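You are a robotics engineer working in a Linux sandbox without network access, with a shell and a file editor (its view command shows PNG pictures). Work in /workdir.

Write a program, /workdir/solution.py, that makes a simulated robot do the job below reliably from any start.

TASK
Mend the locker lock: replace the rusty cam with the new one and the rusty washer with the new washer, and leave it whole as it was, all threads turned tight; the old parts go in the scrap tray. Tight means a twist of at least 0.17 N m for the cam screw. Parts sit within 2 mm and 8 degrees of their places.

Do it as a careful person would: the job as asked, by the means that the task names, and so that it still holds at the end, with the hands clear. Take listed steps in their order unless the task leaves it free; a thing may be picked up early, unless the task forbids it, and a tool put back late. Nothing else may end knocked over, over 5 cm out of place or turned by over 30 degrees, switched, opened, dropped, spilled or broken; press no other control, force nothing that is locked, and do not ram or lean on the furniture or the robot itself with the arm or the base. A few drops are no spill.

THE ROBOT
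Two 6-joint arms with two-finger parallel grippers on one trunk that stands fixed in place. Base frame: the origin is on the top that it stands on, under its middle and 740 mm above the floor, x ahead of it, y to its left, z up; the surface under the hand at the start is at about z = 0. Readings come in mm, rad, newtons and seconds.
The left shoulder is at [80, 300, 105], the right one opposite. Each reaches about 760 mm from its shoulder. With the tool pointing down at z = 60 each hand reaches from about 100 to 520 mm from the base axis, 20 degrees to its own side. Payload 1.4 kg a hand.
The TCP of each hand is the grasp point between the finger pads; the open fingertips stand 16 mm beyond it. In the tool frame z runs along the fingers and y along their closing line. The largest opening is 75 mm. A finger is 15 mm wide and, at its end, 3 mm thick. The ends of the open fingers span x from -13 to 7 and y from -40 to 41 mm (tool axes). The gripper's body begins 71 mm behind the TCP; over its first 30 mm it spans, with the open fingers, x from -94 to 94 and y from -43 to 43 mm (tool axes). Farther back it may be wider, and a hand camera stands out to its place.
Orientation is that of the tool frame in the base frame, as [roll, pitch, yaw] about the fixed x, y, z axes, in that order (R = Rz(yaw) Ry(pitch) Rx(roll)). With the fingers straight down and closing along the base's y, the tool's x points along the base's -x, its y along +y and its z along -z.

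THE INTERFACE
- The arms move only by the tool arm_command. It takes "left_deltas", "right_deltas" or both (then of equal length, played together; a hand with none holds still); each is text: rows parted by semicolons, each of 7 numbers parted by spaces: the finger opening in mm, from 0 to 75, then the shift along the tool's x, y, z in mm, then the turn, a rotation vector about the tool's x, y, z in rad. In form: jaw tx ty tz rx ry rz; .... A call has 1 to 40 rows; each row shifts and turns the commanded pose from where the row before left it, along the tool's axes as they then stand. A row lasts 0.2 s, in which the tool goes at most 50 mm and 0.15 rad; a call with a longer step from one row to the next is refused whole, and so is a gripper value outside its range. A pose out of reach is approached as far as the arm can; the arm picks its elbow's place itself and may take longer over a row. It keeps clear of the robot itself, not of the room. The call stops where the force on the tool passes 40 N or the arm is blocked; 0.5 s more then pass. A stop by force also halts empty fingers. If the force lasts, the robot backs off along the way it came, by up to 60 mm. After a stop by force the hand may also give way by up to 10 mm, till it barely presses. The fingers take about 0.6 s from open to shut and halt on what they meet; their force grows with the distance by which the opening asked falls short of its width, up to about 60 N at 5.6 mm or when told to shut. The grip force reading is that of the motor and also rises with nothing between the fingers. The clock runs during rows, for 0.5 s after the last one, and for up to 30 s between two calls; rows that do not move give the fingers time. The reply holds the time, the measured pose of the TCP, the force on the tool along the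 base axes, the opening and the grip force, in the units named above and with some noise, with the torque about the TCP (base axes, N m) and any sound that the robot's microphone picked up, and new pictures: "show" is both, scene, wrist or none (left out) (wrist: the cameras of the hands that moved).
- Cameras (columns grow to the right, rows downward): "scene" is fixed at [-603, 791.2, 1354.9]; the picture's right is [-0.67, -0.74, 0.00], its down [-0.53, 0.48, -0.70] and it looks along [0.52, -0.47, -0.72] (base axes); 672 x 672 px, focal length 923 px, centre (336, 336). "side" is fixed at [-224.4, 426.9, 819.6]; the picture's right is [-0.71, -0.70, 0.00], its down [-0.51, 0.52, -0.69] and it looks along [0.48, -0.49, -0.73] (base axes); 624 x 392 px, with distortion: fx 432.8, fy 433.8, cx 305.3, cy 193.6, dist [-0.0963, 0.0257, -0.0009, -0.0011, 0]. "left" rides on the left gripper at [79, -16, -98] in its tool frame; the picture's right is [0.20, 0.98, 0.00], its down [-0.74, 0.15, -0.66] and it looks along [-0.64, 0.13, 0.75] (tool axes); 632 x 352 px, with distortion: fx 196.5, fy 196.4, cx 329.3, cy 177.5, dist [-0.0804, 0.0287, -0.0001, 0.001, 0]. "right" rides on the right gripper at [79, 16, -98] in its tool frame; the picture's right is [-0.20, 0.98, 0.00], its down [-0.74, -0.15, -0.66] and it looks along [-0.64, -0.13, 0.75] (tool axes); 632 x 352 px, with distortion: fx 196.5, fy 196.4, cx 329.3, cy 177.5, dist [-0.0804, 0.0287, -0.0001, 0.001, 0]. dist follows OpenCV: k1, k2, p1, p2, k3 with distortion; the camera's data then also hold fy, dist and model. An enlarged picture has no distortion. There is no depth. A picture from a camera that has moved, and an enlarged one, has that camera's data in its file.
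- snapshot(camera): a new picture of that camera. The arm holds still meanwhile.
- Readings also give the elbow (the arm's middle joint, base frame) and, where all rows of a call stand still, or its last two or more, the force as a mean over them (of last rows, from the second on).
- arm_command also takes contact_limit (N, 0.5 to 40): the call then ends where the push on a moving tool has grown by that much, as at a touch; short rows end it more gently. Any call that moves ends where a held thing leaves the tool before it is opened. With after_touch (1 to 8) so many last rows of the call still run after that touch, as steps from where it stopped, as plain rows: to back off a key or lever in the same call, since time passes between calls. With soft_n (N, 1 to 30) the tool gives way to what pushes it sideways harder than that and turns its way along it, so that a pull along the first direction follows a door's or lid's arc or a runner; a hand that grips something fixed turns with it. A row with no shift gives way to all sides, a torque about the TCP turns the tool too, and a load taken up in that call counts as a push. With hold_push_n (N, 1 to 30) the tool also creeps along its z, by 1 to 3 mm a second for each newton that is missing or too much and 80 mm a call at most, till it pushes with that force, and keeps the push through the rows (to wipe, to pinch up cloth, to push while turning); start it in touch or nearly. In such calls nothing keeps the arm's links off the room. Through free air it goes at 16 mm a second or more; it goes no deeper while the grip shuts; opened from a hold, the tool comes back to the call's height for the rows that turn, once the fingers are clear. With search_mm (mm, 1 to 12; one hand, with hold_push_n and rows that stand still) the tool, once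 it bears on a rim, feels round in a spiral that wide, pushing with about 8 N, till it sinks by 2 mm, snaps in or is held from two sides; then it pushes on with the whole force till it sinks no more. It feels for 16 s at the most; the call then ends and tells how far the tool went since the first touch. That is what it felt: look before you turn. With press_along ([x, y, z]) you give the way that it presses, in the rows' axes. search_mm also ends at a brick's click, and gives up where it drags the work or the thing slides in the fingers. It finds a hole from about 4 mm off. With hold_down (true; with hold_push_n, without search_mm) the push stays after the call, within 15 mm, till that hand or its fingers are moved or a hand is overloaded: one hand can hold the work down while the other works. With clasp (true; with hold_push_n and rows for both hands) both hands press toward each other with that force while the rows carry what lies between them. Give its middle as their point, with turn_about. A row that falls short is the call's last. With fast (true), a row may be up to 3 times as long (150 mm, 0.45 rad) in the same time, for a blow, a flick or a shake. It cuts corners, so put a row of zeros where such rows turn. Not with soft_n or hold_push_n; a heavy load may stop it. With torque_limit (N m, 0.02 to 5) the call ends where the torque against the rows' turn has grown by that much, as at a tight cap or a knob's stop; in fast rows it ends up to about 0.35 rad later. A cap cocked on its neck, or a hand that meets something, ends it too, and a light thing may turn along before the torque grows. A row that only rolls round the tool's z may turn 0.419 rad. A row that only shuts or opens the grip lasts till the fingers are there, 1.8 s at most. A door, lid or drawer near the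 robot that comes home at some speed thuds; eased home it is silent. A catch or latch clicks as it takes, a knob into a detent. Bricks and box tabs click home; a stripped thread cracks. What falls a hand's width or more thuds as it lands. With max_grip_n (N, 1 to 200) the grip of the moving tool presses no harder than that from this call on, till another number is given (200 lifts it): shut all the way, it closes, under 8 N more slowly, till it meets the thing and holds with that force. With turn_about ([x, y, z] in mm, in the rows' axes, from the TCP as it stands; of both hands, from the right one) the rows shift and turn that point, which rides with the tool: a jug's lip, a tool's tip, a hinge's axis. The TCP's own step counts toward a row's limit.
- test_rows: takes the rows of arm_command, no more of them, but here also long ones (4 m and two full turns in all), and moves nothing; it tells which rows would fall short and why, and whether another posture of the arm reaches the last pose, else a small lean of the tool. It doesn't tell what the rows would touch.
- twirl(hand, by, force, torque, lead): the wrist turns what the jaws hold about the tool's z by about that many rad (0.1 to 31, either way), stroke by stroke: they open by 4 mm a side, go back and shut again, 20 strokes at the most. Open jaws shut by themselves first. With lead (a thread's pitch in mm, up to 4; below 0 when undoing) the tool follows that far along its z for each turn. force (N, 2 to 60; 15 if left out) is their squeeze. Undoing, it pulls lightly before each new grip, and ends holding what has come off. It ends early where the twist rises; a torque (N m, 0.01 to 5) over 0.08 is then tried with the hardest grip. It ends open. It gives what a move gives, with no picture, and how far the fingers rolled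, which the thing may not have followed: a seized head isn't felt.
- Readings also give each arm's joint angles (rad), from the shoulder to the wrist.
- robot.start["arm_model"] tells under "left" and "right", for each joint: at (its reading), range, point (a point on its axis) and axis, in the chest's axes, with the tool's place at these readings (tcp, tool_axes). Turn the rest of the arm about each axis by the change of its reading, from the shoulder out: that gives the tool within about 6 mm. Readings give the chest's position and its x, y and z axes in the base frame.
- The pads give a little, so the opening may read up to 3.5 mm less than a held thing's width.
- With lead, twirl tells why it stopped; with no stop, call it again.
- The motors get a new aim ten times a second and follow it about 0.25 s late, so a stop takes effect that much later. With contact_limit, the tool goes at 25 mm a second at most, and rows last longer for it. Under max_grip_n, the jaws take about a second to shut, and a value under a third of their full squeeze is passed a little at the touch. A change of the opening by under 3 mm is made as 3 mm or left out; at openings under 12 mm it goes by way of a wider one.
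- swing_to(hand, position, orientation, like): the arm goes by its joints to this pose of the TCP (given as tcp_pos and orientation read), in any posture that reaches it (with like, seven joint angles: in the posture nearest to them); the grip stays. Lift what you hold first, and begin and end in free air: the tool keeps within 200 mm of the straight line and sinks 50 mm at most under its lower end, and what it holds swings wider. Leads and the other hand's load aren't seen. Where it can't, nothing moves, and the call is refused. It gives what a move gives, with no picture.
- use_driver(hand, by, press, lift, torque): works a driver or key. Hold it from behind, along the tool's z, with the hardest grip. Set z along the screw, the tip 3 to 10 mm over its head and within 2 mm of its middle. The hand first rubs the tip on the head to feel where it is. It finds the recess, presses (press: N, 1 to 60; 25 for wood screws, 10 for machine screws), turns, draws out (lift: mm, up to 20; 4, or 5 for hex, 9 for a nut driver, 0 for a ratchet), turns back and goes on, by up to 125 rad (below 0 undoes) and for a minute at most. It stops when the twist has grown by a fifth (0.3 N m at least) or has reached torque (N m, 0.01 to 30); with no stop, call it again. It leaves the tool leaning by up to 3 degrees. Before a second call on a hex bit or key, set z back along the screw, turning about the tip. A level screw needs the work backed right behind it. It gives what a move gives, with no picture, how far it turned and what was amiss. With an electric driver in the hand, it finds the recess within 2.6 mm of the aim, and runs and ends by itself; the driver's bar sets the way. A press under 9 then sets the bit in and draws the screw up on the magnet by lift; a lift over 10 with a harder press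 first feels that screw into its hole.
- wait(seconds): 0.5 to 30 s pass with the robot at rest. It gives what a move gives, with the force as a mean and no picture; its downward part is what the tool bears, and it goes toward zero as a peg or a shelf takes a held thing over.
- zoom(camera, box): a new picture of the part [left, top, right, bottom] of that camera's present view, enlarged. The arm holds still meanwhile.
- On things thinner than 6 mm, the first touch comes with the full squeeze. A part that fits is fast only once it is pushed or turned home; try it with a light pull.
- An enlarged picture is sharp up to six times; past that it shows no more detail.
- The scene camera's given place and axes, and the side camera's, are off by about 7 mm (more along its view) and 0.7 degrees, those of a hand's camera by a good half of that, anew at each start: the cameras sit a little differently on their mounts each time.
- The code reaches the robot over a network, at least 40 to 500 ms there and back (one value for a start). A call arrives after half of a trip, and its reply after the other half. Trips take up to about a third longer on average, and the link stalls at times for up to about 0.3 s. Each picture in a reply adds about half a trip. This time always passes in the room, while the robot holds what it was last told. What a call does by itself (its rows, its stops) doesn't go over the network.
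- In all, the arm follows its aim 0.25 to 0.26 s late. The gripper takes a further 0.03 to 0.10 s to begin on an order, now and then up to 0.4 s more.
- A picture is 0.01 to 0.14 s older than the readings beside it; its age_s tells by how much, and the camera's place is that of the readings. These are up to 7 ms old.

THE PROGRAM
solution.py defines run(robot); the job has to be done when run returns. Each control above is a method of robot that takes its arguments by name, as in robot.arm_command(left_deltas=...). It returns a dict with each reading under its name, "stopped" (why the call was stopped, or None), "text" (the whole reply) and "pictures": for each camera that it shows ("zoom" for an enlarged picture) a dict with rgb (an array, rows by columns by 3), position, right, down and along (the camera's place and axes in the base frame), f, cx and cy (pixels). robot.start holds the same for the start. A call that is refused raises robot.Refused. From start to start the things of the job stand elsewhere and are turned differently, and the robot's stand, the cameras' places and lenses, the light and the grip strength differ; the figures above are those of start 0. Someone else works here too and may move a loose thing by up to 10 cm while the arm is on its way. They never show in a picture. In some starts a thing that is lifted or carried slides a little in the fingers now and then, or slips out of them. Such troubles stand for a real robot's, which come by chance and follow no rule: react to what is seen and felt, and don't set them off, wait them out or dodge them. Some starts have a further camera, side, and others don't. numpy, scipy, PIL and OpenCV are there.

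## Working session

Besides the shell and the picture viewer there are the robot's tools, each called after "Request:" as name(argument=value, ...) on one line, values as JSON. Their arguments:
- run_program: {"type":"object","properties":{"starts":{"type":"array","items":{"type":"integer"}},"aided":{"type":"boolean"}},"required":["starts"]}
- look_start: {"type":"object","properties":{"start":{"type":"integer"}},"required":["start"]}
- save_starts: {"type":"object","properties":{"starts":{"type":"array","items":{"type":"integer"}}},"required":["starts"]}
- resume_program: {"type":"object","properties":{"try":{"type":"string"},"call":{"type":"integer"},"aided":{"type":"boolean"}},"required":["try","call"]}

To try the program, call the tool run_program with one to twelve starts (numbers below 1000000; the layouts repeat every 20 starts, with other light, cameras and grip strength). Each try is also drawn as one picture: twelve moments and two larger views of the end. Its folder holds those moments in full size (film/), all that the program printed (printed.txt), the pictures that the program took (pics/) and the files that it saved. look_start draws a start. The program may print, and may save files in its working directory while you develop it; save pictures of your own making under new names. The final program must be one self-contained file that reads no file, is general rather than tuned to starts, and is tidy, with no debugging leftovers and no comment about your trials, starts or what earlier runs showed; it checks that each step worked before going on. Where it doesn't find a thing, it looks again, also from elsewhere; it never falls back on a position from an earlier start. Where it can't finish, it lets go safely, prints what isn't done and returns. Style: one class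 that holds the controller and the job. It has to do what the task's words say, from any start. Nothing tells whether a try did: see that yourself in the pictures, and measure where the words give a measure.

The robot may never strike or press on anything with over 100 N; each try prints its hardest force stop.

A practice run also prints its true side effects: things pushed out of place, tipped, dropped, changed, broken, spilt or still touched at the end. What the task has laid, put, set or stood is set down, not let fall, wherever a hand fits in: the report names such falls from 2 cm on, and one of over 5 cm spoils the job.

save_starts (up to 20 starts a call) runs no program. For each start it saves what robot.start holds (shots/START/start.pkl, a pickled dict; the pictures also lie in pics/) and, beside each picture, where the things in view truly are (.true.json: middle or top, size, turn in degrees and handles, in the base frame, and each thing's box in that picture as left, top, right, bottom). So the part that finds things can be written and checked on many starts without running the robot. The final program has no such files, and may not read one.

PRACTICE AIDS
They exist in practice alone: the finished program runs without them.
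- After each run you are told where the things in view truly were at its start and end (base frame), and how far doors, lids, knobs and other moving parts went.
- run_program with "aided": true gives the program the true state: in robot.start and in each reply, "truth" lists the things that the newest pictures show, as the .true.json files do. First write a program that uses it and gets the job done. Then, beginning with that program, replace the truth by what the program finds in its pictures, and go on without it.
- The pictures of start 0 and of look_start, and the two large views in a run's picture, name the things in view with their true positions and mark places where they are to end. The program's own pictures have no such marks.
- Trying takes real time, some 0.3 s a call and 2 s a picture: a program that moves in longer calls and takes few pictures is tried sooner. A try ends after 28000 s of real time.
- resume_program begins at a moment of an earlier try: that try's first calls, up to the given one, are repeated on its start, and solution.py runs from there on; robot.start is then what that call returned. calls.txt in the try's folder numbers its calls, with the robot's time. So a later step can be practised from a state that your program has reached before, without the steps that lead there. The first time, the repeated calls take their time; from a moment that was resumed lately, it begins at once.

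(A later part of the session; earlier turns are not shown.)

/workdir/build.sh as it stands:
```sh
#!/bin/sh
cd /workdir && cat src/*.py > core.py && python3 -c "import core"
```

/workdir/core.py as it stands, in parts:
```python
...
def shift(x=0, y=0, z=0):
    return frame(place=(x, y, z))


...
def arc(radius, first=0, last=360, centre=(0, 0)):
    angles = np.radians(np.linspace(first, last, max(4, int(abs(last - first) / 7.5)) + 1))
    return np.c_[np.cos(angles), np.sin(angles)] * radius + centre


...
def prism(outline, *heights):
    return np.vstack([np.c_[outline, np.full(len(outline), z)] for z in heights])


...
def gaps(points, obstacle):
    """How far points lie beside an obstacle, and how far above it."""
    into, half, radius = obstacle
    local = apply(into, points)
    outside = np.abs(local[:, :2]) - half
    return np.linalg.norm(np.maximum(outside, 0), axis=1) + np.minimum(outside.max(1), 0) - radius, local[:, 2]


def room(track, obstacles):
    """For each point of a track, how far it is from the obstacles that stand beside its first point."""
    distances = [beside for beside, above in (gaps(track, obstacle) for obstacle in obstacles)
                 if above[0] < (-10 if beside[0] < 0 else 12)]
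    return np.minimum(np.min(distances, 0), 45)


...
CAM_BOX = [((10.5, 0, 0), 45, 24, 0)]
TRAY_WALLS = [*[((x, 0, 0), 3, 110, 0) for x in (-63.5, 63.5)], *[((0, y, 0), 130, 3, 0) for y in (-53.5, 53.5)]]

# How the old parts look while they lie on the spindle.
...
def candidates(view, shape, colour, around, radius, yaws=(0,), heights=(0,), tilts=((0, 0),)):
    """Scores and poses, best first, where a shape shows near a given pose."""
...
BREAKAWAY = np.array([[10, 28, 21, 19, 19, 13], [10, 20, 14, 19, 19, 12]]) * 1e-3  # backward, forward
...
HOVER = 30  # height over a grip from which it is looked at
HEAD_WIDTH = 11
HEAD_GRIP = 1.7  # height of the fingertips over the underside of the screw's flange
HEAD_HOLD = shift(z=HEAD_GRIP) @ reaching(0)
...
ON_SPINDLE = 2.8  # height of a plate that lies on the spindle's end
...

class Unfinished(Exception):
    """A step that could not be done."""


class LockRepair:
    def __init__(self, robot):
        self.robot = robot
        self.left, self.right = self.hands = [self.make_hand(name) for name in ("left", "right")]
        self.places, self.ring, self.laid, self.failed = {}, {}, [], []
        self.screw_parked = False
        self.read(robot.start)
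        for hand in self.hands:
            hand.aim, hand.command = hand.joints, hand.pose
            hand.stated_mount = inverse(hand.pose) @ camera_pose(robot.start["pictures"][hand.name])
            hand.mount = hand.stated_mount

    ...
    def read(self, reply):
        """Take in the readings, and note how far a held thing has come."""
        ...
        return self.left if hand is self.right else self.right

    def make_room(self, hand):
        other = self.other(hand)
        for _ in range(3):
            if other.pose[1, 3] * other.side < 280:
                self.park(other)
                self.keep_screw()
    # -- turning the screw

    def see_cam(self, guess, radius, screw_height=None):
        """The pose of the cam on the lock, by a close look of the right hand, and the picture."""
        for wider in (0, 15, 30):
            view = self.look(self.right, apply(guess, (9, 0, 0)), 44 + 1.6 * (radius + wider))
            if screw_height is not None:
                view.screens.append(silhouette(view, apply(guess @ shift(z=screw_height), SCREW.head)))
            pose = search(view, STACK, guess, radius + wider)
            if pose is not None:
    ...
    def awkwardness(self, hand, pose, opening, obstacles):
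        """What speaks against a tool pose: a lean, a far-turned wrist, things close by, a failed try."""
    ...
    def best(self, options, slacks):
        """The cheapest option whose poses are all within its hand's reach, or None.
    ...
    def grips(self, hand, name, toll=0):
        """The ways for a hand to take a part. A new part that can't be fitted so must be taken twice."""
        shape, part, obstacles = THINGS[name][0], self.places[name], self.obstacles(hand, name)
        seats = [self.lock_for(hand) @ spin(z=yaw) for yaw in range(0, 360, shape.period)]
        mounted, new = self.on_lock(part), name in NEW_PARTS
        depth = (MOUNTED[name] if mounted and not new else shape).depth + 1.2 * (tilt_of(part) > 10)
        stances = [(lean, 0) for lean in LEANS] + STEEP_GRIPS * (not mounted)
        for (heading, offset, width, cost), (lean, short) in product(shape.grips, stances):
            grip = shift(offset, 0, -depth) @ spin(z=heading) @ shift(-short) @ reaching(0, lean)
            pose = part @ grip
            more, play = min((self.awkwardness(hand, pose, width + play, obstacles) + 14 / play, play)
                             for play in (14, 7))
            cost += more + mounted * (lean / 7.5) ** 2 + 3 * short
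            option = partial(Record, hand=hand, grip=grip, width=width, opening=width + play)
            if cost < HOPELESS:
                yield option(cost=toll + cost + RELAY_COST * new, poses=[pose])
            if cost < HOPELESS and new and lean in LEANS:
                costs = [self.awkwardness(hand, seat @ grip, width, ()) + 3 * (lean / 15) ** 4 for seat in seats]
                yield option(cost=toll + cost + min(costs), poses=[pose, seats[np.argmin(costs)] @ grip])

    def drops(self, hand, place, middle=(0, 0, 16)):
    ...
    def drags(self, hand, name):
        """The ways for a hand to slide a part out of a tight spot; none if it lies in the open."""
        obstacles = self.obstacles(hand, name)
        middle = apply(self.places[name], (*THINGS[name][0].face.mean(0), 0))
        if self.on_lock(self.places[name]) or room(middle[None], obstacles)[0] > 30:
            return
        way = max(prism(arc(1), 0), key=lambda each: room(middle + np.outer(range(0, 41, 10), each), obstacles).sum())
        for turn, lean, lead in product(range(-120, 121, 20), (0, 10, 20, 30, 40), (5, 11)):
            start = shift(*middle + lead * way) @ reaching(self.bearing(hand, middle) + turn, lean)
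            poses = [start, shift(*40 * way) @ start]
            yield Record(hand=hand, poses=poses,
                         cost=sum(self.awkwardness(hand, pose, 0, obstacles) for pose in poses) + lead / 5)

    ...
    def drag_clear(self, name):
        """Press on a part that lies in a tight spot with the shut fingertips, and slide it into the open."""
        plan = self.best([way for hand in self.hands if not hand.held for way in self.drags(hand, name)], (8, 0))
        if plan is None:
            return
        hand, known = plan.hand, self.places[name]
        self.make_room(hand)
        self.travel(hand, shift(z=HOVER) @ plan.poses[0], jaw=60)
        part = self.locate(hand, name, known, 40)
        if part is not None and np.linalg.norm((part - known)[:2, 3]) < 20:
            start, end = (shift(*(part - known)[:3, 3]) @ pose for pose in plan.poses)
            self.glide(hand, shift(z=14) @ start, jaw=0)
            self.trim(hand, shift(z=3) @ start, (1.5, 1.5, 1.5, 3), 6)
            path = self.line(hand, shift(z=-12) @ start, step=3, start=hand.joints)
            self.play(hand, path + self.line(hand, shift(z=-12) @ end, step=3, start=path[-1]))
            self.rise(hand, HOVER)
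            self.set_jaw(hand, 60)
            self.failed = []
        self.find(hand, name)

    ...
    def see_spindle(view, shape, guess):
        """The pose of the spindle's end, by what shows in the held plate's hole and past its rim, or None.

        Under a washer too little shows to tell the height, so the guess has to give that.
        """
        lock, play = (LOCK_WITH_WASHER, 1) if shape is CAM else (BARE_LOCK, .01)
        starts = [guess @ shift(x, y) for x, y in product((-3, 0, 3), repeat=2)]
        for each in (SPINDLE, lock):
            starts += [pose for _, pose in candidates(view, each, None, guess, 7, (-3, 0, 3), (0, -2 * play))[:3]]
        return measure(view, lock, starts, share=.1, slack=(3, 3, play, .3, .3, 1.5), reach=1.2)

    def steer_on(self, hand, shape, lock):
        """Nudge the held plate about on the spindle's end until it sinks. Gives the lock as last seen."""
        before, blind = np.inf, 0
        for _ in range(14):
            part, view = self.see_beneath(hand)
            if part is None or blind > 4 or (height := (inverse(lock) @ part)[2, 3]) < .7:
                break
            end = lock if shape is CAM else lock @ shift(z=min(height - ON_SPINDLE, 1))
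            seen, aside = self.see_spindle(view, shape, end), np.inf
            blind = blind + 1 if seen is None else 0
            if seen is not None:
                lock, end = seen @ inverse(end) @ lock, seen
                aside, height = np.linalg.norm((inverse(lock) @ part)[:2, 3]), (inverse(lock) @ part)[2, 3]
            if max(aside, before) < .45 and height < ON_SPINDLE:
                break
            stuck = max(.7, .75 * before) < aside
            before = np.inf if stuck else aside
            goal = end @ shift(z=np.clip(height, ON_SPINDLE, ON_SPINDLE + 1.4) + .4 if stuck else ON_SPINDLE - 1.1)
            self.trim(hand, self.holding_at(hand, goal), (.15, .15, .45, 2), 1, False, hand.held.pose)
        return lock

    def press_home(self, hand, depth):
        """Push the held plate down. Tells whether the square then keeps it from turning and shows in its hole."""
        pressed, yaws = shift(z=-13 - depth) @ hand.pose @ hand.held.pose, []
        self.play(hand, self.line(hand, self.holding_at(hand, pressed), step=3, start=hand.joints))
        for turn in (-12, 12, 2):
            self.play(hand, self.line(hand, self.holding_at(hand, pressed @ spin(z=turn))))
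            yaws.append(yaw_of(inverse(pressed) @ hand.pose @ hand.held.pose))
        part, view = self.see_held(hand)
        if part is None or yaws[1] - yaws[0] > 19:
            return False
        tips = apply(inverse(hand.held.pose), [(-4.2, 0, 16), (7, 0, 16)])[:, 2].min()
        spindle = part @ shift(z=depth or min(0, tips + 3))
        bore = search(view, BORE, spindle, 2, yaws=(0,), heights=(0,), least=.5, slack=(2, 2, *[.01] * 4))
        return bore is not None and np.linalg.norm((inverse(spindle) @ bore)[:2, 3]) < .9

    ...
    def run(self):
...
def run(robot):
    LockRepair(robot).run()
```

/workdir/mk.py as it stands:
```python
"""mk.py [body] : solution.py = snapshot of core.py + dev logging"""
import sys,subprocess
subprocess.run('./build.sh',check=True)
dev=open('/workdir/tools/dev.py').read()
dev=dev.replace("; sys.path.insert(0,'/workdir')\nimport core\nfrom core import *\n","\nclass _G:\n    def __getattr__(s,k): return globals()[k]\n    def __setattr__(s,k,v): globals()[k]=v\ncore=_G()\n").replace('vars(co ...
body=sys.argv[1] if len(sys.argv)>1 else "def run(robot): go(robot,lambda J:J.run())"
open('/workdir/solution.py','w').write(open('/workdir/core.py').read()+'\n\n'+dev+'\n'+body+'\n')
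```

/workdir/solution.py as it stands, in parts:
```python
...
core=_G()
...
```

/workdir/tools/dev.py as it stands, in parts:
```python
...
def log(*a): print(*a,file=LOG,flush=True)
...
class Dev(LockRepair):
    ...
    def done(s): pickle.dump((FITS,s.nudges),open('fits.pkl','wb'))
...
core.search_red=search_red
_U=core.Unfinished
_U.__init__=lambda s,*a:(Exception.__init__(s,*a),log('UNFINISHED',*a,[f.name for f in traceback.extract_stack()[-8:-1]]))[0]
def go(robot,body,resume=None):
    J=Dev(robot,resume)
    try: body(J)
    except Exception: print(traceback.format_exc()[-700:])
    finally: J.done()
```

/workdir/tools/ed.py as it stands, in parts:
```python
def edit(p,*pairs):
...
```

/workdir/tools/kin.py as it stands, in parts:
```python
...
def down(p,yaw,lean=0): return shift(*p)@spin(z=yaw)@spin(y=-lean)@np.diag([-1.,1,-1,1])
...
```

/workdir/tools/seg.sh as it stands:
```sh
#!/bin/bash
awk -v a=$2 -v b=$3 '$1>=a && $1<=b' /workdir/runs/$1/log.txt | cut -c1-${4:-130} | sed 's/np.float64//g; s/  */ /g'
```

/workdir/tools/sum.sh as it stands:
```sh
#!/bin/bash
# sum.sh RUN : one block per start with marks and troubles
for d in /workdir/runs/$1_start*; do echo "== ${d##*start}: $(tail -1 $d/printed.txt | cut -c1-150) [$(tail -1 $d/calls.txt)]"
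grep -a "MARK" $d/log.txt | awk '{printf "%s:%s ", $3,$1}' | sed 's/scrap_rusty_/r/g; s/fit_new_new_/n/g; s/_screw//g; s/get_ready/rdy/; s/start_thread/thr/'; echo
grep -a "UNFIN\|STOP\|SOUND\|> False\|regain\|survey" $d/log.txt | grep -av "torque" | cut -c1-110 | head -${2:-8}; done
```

```bash
cd /workdir; cat runs/066_start125/printed.txt; tools/seg.sh 066_start125 0 2000 150 | grep -av "  fit\|trim True" | head -70; tools/seg.sh 063_start125 198 330 150 | grep -av "trim True" | head -70
```

```text
198 plan right cost 11.0 h270 l0 open 46 slack 15
200 fit ? NO 0.50 0.55 [ 271.27 -173.71 42.95] yaw 153.4 [-2.9 -1.4]
200 fit WASHER OK 0.88 0.49 [ 275.32 -174.57 32.96] yaw 148.9 [-7.8 -2.1]
201 fit ? OK 0.93 0.50 [ 279.85 -173.33 40.38] yaw 92.0 [-1.3 -0.9]
201 plan right cost 62.8 h315 l10 open 46 slack 8
203 fit WASHER OK 0.87 0.69 [ 269.88 -174.56 32.3 ] yaw 59.7 [-4. -3.]
206 fit WASHER OK 0.85 0.69 [ 269.07 -175.24 31.6 ] yaw 59.5 [-3.8 -3. ]
210 fit WASHER OK 0.84 0.69 [ 268.65 -175.32 31.53] yaw 59.5 [-3.8 -3. ]
221 let_go ['right', 46] -> w 60.0 46.1 t 454.7
221 pick ['.', 'rusty washer'] -> False w 60.0 46.1 t 454.7
225 fit WASHER OK 0.86 0.54 [ 272.82 -171.92 31.48] yaw 59.6 [-8.7 -2. ]
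225 find ['right', 'rusty washer'] -> w 60.0 46.1 t 458.1
225 plan right cost 102.0 h315 l10 open 46 slack 15
227 fit WASHER OK 0.90 0.69 [ 272.3 -172.69 32.45] yaw 59.6 [-3.8 -2.6]
228 fit ? OK 0.91 0.50 [ 273.34 -171.63 40.43] yaw 92.2 [-0.7 -1.6]
228 plan right cost 96.7 h315 l10 open 46 slack 8
230 fit WASHER OK 0.86 0.68 [ 269.85 -174.92 31.43] yaw 59.4 [-4. -3.]
232 fit WASHER OK 0.86 0.68 [ 268.64 -175. 31.12] yaw 59.7 [-4. -3.2]
236 fit WASHER OK 0.86 0.68 [ 268.26 -175.98 31.03] yaw 59.6 [-3.9 -3. ]
247 let_go ['right', 46] -> w 60.0 45.5 t 494.9
247 pick ['.', 'rusty washer'] -> False w 60.0 45.5 t 494.9
251 fit WASHER OK 0.88 0.54 [ 272.48 -172.23 30.67] yaw 59.4 [-8.5 -2. ]
251 find ['right', 'rusty washer'] -> w 60.0 45.5 t 498.5
251 dragplan right 98.6 [ 269.99 -180.8 46.75] [-10.35 -38.64] -89 0
253 fit WASHER OK 0.91 0.69 [ 272.19 -168.7 34.53] yaw 59.7 [-3.9 -3.4]
262 fit WASHER OK 0.92 0.69 [ 275.89 -187.29 36.58] yaw 59.5 [-4.2 -2.1]
262 find ['right', 'rusty washer'] -> w 60.0 60.3 t 524.0
262 drag_clear ['rusty washer'] -> w 60.0 60.3 t 524.0
262 plan right cost 36.6 h315 l10 open 39 slack 15
264 fit WASHER OK 0.83 0.58 [ 272.91 -192.73 30.61] yaw 59.2 [-8.9 -1.5]
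265 fit ? OK 0.89 0.62 [ 274.42 -191.96 40.23] yaw 92.0 [-1.5 -3. ]
265 plan right cost 102.9 h315 l10 open 39 slack 8
267 fit WASHER OK 0.87 0.69 [ 270.12 -193.7 33.14] yaw 59.5 [-3.6 -2.5]
270 fit WASHER OK 0.86 0.69 [ 269.41 -193.5 32.15] yaw 59.9 [-3.8 -2.7]
275 fit WASHER OK 0.85 0.68 [ 268.91 -194.74 31.95] yaw 59.7 [-3.7 -2.7]
283 pick ['.', 'rusty washer'] -> True w 60.0 30.7 t 560.2
285 red (array([226. , 164.9, 37.2]), 71)
290 let_go ['right', 42] -> w 60.0 41.8 t 581.1
290 lay_down ['right', 'tray'] -> True w 60.0 41.8 t 581.1
294 red (array([223.4, 163.5, 38.4]), 74)
294 find ['right', 'tray'] -> w 60.0 41.8 t 584.9
294 in_tray ['rusty washer'] -> True w 60.0 41.8 t 584.9
294 MARK scrap_rusty_washer 584.9
198 red (array([225.5, 166.1, 39.3]), 71)
198 find ['right', 'tray'] -> w 60.0 54.8 t 414.4
198 in_tray ['rusty cam'] -> True w 60.0 54.8 t 414.4
198 MARK scrap_rusty_cam 414.4
198 plan right cost 11.0 h270 l0 open 46 slack 15
200 fit ? NO 0.58 0.55 [ 274.82 -174.13 33.57] yaw 155.3 [-9.7 2.1]
200 fit WASHER OK 0.88 0.48 [ 275.43 -174.49 32.93] yaw 149.2 [-6.4 -2.7]
201 fit ? OK 0.92 0.50 [ 279.92 -173.17 40.38] yaw 92.0 [-1.2 -0.8]
201 plan right cost 70.9 h315 l10 open 46 slack 8
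203 fit WASHER OK 0.87 0.69 [ 270.13 -174.8 32.24] yaw 59.7 [-4.1 -3. ]
206 fit WASHER OK 0.86 0.69 [ 269.26 -175.05 31.7 ] yaw 59.5 [-4.1 -3.1]
209 fit WASHER OK 0.85 0.69 [ 268.48 -175.54 31.71] yaw 59.6 [-3.9 -3. ]
220 let_go ['right', 46] -> w 60.0 46.4 t 453.9
220 pick ['.', 'rusty washer'] -> False w 60.0 46.4 t 453.9
222 fit WASHER OK 0.85 0.54 [ 272.63 -172.2 32.12] yaw 59.6 [-8.9 -1.7]
222 find ['right', 'rusty washer'] -> w 60.0 46.4 t 455.3
222 plan right cost 83.7 h315 l10 open 46 slack 15
224 fit WASHER OK 0.73 0.66 [ 272.31 -172.17 32.4 ] yaw 59.1 [-9.3 -1.8]
225 fit ? OK 0.88 0.50 [ 273.67 -168.78 40.38] yaw 92.4 [-1. -2.4]
225 plan right cost 72.7 h315 l10 open 46 slack 8
227 fit WASHER OK 0.86 0.69 [ 270.25 -173.91 32.87] yaw 59.6 [-3.9 -2.8]
230 fit WASHER OK 0.86 0.69 [ 269.16 -174.55 32.15] yaw 59.6 [-3.9 -3. ]
233 fit WASHER OK 0.85 0.69 [ 268.44 -175.12 32.25] yaw 59.6 [-4. -3.]
244 let_go ['right', 46] -> w 60.0 46.1 t 493.2
244 pick ['.', 'rusty washer'] -> False w 60.0 46.1 t 493.2
246 fit WASHER OK 0.86 0.54 [ 272.46 -172.08 32.66] yaw 59.4 [-8.8 -1.5]
246 find ['right', 'rusty washer'] -> w 60.0 46.1 t 494.5
246 plan right cost 83.7 h315 l10 open 46 slack 15
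248 fit WASHER OK 0.89 0.68 [ 272.37 -172.23 32.47] yaw 59.5 [-3.7 -2.5]
249 fit ? OK 0.89 0.50 [ 273.32 -168.77 40.37] yaw 92.4 [-0.8 -2.2]
249 plan right cost 102.7 h315 l10 open 46 slack 8
251 fit WASHER OK 0.87 0.68 [ 269.63 -174.94 31.62] yaw 59.5 [-4. -3.1]
253 fit WASHER OK 0.87 0.68 [ 268.67 -175.17 30.85] yaw 59.5 [-4. -3.2]
257 fit WASHER OK 0.86 0.68 [ 268.21 -175.61 30.84] yaw 59.4 [-3.7 -3.1]
268 let_go ['right', 46] -> w 60.0 45.8 t 532.0
268 pick ['.', 'rusty washer'] -> False w 60.0 45.8 t 532.0
270 fit WASHER OK 0.88 0.54 [ 272.21 -171.06 31.47] yaw 59.7 [-9.2 -2.1]
270 find ['right', 'rusty washer'] -> w 60.0 45.8 t 533.4
270 plan left cost 105.8 h165 l37 open 46 slack 15
273 fit WASHER OK 0.69 0.68 [ 268.97 -186.38 37.05] yaw 55.2 [1.4 0.7]
274 fit ? OK 0.78 0.73 [ 262.16 -188.7 40.85] yaw 88.7 [0.6 0.7]
274 plan left cost 57.7 h285 l30 open 39 slack 8
276 fit WASHER OK 0.83 0.72 [ 272.46 -182.92 36.31] yaw 55.4 [ 1.4 -0.2]
278 fit WASHER OK 0.80 0.72 [ 274.24 -181.87 36.78] yaw 55.5 [ 1.4 -0.3]
282 fit WASHER OK 0.78 0.72 [ 274.3 -181.67 36.35] yaw 55.6 [ 1.6 -0.3]
290 trim False 8 [ 0.4 -0.7 -7.6] -> [ 0.31 -3.13 -1.82] [-1.3 -0.2 -0.5]
290 pick ['.', 'rusty washer'] -> False w 39.1 45.8 t 580.2
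292 fit WASHER OK 0.81 0.72 [ 271.76 -181.92 35.18] yaw 144.9 [1.1 0.1]
292 find ['left', 'rusty washer'] -> w 38.9 45.8 t 582.1
292 plan right cost 69.1 h285 l5 open 46 slack 15
295 fit WASHER OK 0.92 0.65 [ 273.02 -172.93 34.88] yaw 59.8 [-4.7 -2. ]
296 fit ? OK 0.89 0.33 [ 274.91 -172.2 40.39] yaw 91.6 [-0.2 0.3]
296 plan right cost 59.1 h300 l10 open 46 slack 8
298 fit WASHER OK 0.88 0.64 [ 270.41 -175.72 31.94] yaw 59.5 [-4.6 -2.6]
300 fit WASHER OK 0.88 0.64 [ 268.98 -176.03 31.32] yaw 59.6 [-4.5 -2.6]
310 fit WASHER OK 0.88 0.64 [ 268.48 -176.11 31.61] yaw 59.4 [-4.4 -2.6]
319 pick ['.', 'rusty washer'] -> True w 38.9 32.8 t 640.2
321 red (array([225.6, 165.4, 38. ]), 72)
322 lay_down ['right', 'tray'] -> False w 38.9 0.0 t 653.9
326 fit WASHER OK 0.81 0.62 [ 275.92 -168.76 32.96] yaw 144.7 [-9.6 -3.3]
326 find ['right', 'rusty washer'] -> w 38.9 60.3 t 662.1
326 regain ['right', 'rusty washer'] -> w 38.9 60.3 t 662.1
326 in_tray ['rusty washer'] -> False w 38.9 60.3 t 662.1
326 plan left cost 114.1 h195 l44 open 39 slack 15
329 fit WASHER NO 0.49 0.72 [ 264.65 -202.77 27.69] yaw 65.4 [-3.8 -3.3]
329 fit WASHER NO 0.45 0.73 [ 261.44 -215.03 22.08] yaw 124.0 [-5.7 -4.8]
329 pick ['.', 'rusty washer'] -> False w 60.0 60.3 t 678.8
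```

```bash
cd /workdir; cat > tools/res.sh <<'EOF'
#!/bin/bash
# res.sh TRY MARK 'expr' : build a resume script
python3 /workdir/mk.py "def run(robot): go(robot, lambda J: (setattr(J,'failed',[]), [setattr(h,'breakaway',BREAKAWAY.copy()) for h in J.hands], $3), '/workdir/runs/$1/$2.pkl')"
grep -a "MARK $2" /workdir/runs/$1/log.txt
EOF
chmod +x tools/res.sh; tools/res.sh 063_start126 take_screw "J.start_thread()"; tools/sum.sh 062 30 | grep -A32 "== 101"
```

```text
362 MARK take_screw 593.6
== 101: Stopped, as the new washer can't be picked up. Not done: fit the new washer; fit the new cam; put the screw back and tighten it; check the lock. [442 916.2 s arm_command]
rdy:30 unscrew:130 rcam:162 rwasher:197 park:371 
18 survey ['.', 'right'] ->  w 60.0 60.0 t 25.8
199 pick ['.', 'new washer'] -> False w 59.8 9.0 t 433.2
221 pick ['.', 'new washer'] -> False w 39.2 9.0 t 473.0
225 pick ['.', 'new washer'] -> False w 60.3 9.0 t 485.2
263 survey ['.', 'left'] ->  w 60.3 9.0 t 553.1
282 pick ['.', 'new washer'] -> False w 45.1 9.0 t 590.0
289 pick ['.', 'new washer'] -> False w 60.2 9.0 t 607.8
327 survey ['.', 'left'] ->  w 60.2 9.0 t 676.2
344 pick ['.', 'new washer'] -> False w 46.2 9.0 t 710.2
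373 pick ['.', 'new washer'] -> False w 46.1 60.0 t 771.9
392 survey ['.', 'right'] ->  w 46.1 60.0 t 804.7
395 pick ['.', 'new washer'] -> False w 46.1 59.8 t 819.3
415 survey ['.', 'right'] ->  w 46.1 60.0 t 854.7
418 pick ['.', 'new washer'] -> False w 46.1 59.7 t 870.7
438 survey ['.', 'right'] ->  w 46.1 60.0 t 906.9
UNFINISHED the new washer can't be picked up ['run', 'go', '<lambda>', 'run', 'f', 'fit_new', 'fetch']
== 102: Done: the lock is mended and the old parts are in the tray. [455 989.7 s arm_command]
rdy:27 unscrew:132 park:161 rcam:189 rwasher:212 nwasher:270 ncam:320 take:341 thr:369 
== 106: Done: the lock is mended and the old parts are in the tray. [834 1195.7 s arm_command]
rdy:42 unscrew:142 park:164 rcam:192 rwasher:219 nwasher:667 ncam:705 take:722 thr:743 
30 survey ['.', 'right'] ->  w 60.0 60.0 t 54.3
222 pick ['.', 'new washer'] -> False w 60.0 59.8 t 466.6
238 survey ['.', 'right'] ->  w 60.0 59.8 t 489.5
240 pick ['.', 'new washer'] -> False w 60.0 59.8 t 497.1
260 pick ['.', 'new washer'] -> False w 60.0 40.1 t 535.5
264 pick ['.', 'new washer'] -> False w 60.0 60.2 t 545.2
280 survey ['.', 'right'] ->  w 60.0 60.2 t 567.6
302 seat ['left'] -> False w 30.8 60.2 t 612.6
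313 regain ['left', 'new washer'] ->  w 59.7 60.2 t 632.2
618 seat ['left'] -> False w 30.8 60.2 t 742.1
628 regain ['left', 'new washer'] ->  w 59.7 60.2 t 761.3
```

Request:
resume_program(try="063_start126", call=362)

```text
start 126: the program ran to its end; ended at 630 s after 22 calls; force stops 0; side effects: none; picture: runs/067_start126/film.png
truly, at the start (base frame, mm): new washer middle [198.0, -160.0, 8.0], turned -116.0 degrees; new cam middle [133.0, -71.0, 18.0], turned -60.0 degrees; cam screw middle [300.0, -190.0, 57.0], turned -90.0 degrees; rusty cam middle [300.0, -179.0, 58.0], turned -90.0 degrees; rusty washer middle [300.0, -190.0, 55.0], turned -90.0 degrees; scrap tray top [216.0, 159.0, 4.0], turned -103.0 degrees; leaflet middle [567.0, -186.0, 133.0], turned -89.0 degrees; red scrap tray middle [216.0, 159.0, 15.0], turned -103.0 degrees; cross screwdriver middle [320.0, -43.0, 15.0], turned -69.0 degrees; spares board middle [172.0, -89.0, 10.0], turned -60.0 degrees
truly, at the end (base frame, mm): new washer middle [300.0, -190.0, 56.0], turned -92.0 degrees; new cam middle [300.0, -179.0, 59.0], turned -89.0 degrees; cam screw middle [300.0, -190.0, 63.0], turned -146.0 degrees; rusty cam middle [212.0, 157.0, 6.0], turned -112.0 degrees; rusty washer middle [209.0, 137.0, 9.0], turned -22.0 degrees; scrap tray top [215.0, 160.0, 4.0], turned -103.0 degrees; cross screwdriver middle [320.0, -43.0, 15.0], turned -69.0 degrees; spares board middle [173.0, -89.0, 10.0], turned -60.0 degrees; leaflet middle [567.0, -186.0, 133.0], turned -89.0 degrees; red scrap tray middle [215.0, 160.0, 15.0], turned -103.0 degrees
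```

```bash
cd /workdir; tools/seg.sh 067_start126 0 2000 150 | head -40; tools/res.sh 063_start127 scrap_rusty_washer "J.fit_new('new washer')"
```

```text
365 fit HELD_SCREW OK 0.59 0.43 [ 304.41 -186.69 88.48] yaw 130.8 [-3.3 1.8]
365 fit OPEN_LOCK OK 0.75 0.55 [ 302.96 -183.79 60.18] yaw 93.9 [-0.9 -0.6]
367 fit HELD_SCREW OK 0.62 0.40 [ 302.33 -184.42 77.97] yaw 130.5 [ 1.6 -1.3]
367 fit OPEN_LOCK OK 0.76 0.54 [ 302.91 -184.3 60.01] yaw 93.8 [-1. -0.7]
369 trim True 2 [ 0.8 -0.1 -5. ] -> [ 0.42 -0.08 0.65] [-0. -3.5 -0. ]
370 fit OPEN_LOCK OK 0.77 0.48 [ 302.54 -184.3 60.08] yaw 94.0 [-0.7 -0.6]
370 tip [0.7 0.4 2.1]
371 trim True 1 [ 0.1 -0.3 -1.1] -> [-1.35 0.42 -0.41] [ 0.2 -3.4 -0.5]
372 fit OPEN_LOCK OK 0.77 0.46 [ 302.67 -184.53 60.23] yaw 94.0 [-0.7 -0.6]
372 tip [0.5 0.1 1.2]
373 trim True 1 [-0.2 -0.3 -1.7] -> [-1.34 0.08 -0.5 ] [ 0.3 -3.6 -0.9]
374 fit OPEN_LOCK OK 0.77 0.46 [ 302.61 -184.63 60.2 ] yaw 94.1 [-0.7 -0.5]
374 tip [ 0.2 0.1 -0.1]
375 trim True 1 [-0.5 -0.1 -1.7] -> [-1.28 -0.33 -0.03] [ 0.5 -3.9 -1.4]
376 fit OPEN_LOCK OK 0.77 0.46 [ 302.46 -184.24 60.29] yaw 94.1 [-0.6 -0.5]
376 tip [ 0.3 0.1 -1.9]
377 trim True 1 [-0.5 -0.2 -1.7] -> [-0.58 0.77 -0.36] [ 0.7 -4.3 -1.9]
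378 fit OPEN_LOCK OK 0.79 0.44 [ 302.47 -184.27 59.92] yaw 94.0 [-0.7 -0.5]
378 tip [ 0.4 1.1 -3.1]
378 lower_screw ['.', '.', (130.69)] -> True w 60.0 8.9 t 617.8
379 twist -210 {'pull': -9} did -208.1 rise -1.0 w 8.9 0.06 59.4 
384 let_go ['right', 24] -> w 60.0 23.9 t 629.8
384 MARK start_thread 629.8
222 MARK scrap_rusty_washer 446.0
```

Request:
resume_program(try="063_start127", call=222)

```text
start 127: the program ran to its end; ended at 642 s after 146 calls; force stops 0; side effects: rp screw is still touched; picture: runs/068_start127/film.png
truly, at the start (base frame, mm): new washer middle [89.0, -18.0, 6.0], turned 128.0 degrees; new cam middle [141.0, 71.0, 18.0], turned -99.0 degrees; rusty cam middle [300.0, -79.0, 58.0], turned -90.0 degrees; scrap tray top [304.0, 294.0, 4.0], turned -64.0 degrees; red scrap tray middle [304.0, 294.0, 15.0], turned -64.0 degrees; leaflet middle [575.0, -173.0, 133.0], turned -84.0 degrees; cross screwdriver middle [349.0, 16.0, 15.0], turned -98.0 degrees; spares board middle [160.0, 33.0, 10.0], turned -99.0 degrees
truly, at the end (base frame, mm): new washer middle [300.0, -90.0, 56.0], turned 0.0 degrees; new cam middle [141.0, 73.0, 18.0], turned -99.0 degrees; cam screw middle [363.0, -401.0, 112.0], turned -122.0 degrees; rusty cam middle [305.0, 278.0, 9.0], turned 16.0 degrees; rusty washer middle [315.0, 278.0, 6.0], turned 15.0 degrees; scrap tray top [305.0, 295.0, 4.0], turned -64.0 degrees; cross screwdriver middle [349.0, 16.0, 15.0], turned -98.0 degrees; spares board middle [160.0, 35.0, 10.0], turned -99.0 degrees; leaflet middle [575.0, -173.0, 133.0], turned -84.0 degrees; red scrap tray middle [305.0, 295.0, 15.0], turned -64.0 degrees
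```

```bash
cd /workdir; cp -r src /tmp/src_068; cat build.sh; cat tools/ed.py; awk 'length>112 {print FILENAME": "FNR": "length}' src/*.py; python3 - <<'EOF'
import re,ast
s=open('core.py').read()
t=ast.parse(s)
names=set()
for n in ast.walk(t):
    if isinstance(n,ast.FunctionDef): names.add(n.name)
for n in t.body:
    if isinstance(n,ast.Assign):
        for x in ast.walk(n):
            if isinstance(x,ast.Name) and isinstance(x.ctx,ast.Store): names.add(x.id)
for n in sorted(names):
    if len(re.findall(r'\b'+n+r'\b',s))<2: print('unused',n)
EOF
```

```text
#!/bin/sh
cd /workdir && cat src/*.py > core.py && python3 -c "import core"
def edit(p,*pairs):
    p='/workdir/'+p;s=open(p).read()
    for a,b in pairs:
        if isinstance(a,tuple):
            i=s.index(a[0]);j=s.index(a[1],i) if a[1] else len(s);s=s[:i]+b+s[j:]
        else:
            assert a in s,(p,a);s=s.replace(a,b)
    open(p,'w').write(s)
src/20_shapes.py: 158: 113
src/75_parts.py: 75: 113
src/75_parts.py: 96: 118
src/75_parts.py: 189: 113
src/78_seat.py: 34: 114
src/78_seat.py: 54: 115
src/78_seat.py: 59: 114
unused __init__
```

```bash
cd /workdir; cat > /tmp/e9.py <<'EOF'
import sys,glob; sys.path.insert(0,'/workdir/tools')
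from ed import edit
edit('src/50_controller.py',('''class Unfinished(Exception):
    """A step that could not be done."""


class LockRepair:
''','''class LockRepair:
    """The controller of both arms, and the job. A step that can't be done raises a RuntimeError."""

'''))
for f in glob.glob('/workdir/src/*.py'):
    s=open(f).read().replace('Unfinished','RuntimeError');open(f,'w').write(s)
edit('src/20_shapes.py',('''TRAY_WALLS = [*[((x, 0, 0), 3, 110, 0) for x in (-63.5, 63.5)], *[((0, y, 0), 130, 3, 0) for y in (-53.5, 53.5)]]''',
'''TRAY_WALLS = [*[((x, 0, 0), 3, 110, 0) for x in (-63.5, 63.5)],
              *[((0, y, 0), 130, 3, 0) for y in (-53.5, 53.5)]]'''),
('''    return np.linalg.norm(np.maximum(outside, 0), axis=1) + np.minimum(outside.max(1), 0) - radius, local[:, 2]
''','''    beside = np.linalg.norm(np.maximum(outside, 0), axis=1) + np.minimum(outside.max(1), 0) - radius
    return beside, local[:, 2]
'''))
edit('src/70_screw.py',('''    # -- turning the screw''','''
    # -- turning the screw'''))
edit('src/75_parts.py',('''                costs = [self.awkwardness(hand, seat @ grip, width, ()) + 3 * (lean / 15) ** 4 for seat in seats]
                yield option(cost=toll + cost + min(costs), poses=[pose, seats[np.argmin(costs)] @ grip])
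''','''                costs = [self.awkwardness(hand, seat @ grip, width, ()) for seat in seats]
                yield option(cost=toll + cost + min(costs) + 3 * (lean / 15) ** 4,
                             poses=[pose, seats[np.argmin(costs)] @ grip])
'''),
('''        way = max(prism(arc(1), 0), key=lambda each: room(middle + np.outer(range(0, 41, 10), each), obstacles).sum())
''','''        way = max(prism(arc(1), 0),
                  key=lambda each: room(middle + np.outer(np.linspace(0, DRAG, 5), each), obstacles).sum())
'''),
('shift(*40 * way) @ start','shift(*DRAG * way) @ start'),
('''        plan = self.best([way for hand in self.hands if not hand.held for way in self.drags(hand, name)], (8, 0))
''','''        ways = [way for hand in self.hands if not hand.held for way in self.drags(hand, name)]
        plan = self.best(ways, (8, 0))
'''))
edit('src/50_controller.py',('''HEAD_WIDTH = 11
''','''DRAG = 40  # how far a part is slid out of a tight spot
HEAD_WIDTH = 11
'''))
edit('src/78_seat.py',('''            starts += [pose for _, pose in candidates(view, each, None, guess, 7, (-3, 0, 3), (0, -2 * play))[:3]]
''','''            ranked = candidates(view, each, None, guess, 7, (-3, 0, 3), (0, -2 * play))
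            starts += [pose for _, pose in ranked[:3]]
'''),
('''            goal = end @ shift(z=np.clip(height, ON_SPINDLE, ON_SPINDLE + 1.4) + .4 if stuck else ON_SPINDLE - 1.1)
''','''            lift = np.clip(height - ON_SPINDLE, 0, 1.4) + .4 if stuck else -1.1
            goal = end @ shift(z=ON_SPINDLE + lift)
'''),
('''"""Push the held plate down. Tells whether the square then keeps it from turning and shows in its hole."""''',
 '''"""Push the held plate down. Tells whether the square then stops its turn and shows in its hole."""'''))
edit('src/90_job.py',('''        except (RuntimeError, self.robot.Refused) as trouble:''','''        except Exception as trouble:'''))
edit('tools/dev.py',('''_U=core.Unfinished
_U.__init__=lambda s,*a:(Exception.__init__(s,*a),log('UNFINISHED',*a,[f.name for f in traceback.extract_stack()[-8:-1]]))[0]
''','''import builtins
class RuntimeError(builtins.RuntimeError):
    def __init__(s,*a):
        Exception.__init__(s,*a);log('UNFINISHED',*a,[f.name for f in traceback.extract_stack()[-8:-1]])
core.RuntimeError=RuntimeError
_print=builtins.print
def print(*a,**k):
    if sys.exc_info()[0]: log('TRACE',traceback.format_exc()[-900:])
    _print(*a,**k)
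core.print=print
'''))
EOF
python3 /tmp/e9.py; python3 mk.py; python3 -c "import solution"; rm -f log.txt; awk 'length>112 {print FILENAME": "FNR": "length}' src/*.py; grep -n -B3 -A1 "# -- " core.py | head -60
```

```text
536-            hand.stated_mount = inverse(hand.pose) @ camera_pose(robot.start["pictures"][hand.name])
537-            hand.mount = hand.stated_mount
538-
539:    # -- kinematics
540-
--
597-        x, y = point[:2] - hand.points[0, :2]
598-        return np.degrees(np.arctan2(y, x))
599-
600:    # -- motion
601-
--
787-    def park(self, hand):
788-        self.travel(hand, shift(360, 400 * hand.side, 115) @ reaching(15 * hand.side))
789-
790:    # -- sight
791-
--
919-                self.park(other)
920-                self.keep_screw()
921-
922:    # -- turning the screw
923-
--
1071-                return True
1072-        return False
1073-
1074:    # -- carrying the screw
1075-
--
1283-        if held and held.name == "screw" and not self.holds(self.right):
1284-            self.take_screw()
1285-
1286:    # -- planning
1287-
--
1404-            raise RuntimeError(f"the {name} is out of reach")
1405-        return plan
1406-
1407:    # -- carrying parts
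1408-
--
1547-        self.set_jaw(hand, 60)
1548-        self.find(hand, name)
1549-
1550:    # -- seating a plate
1551-
--
1664-                    return False
1665-        return False
1666-
1667:    # -- the job
1668-
```

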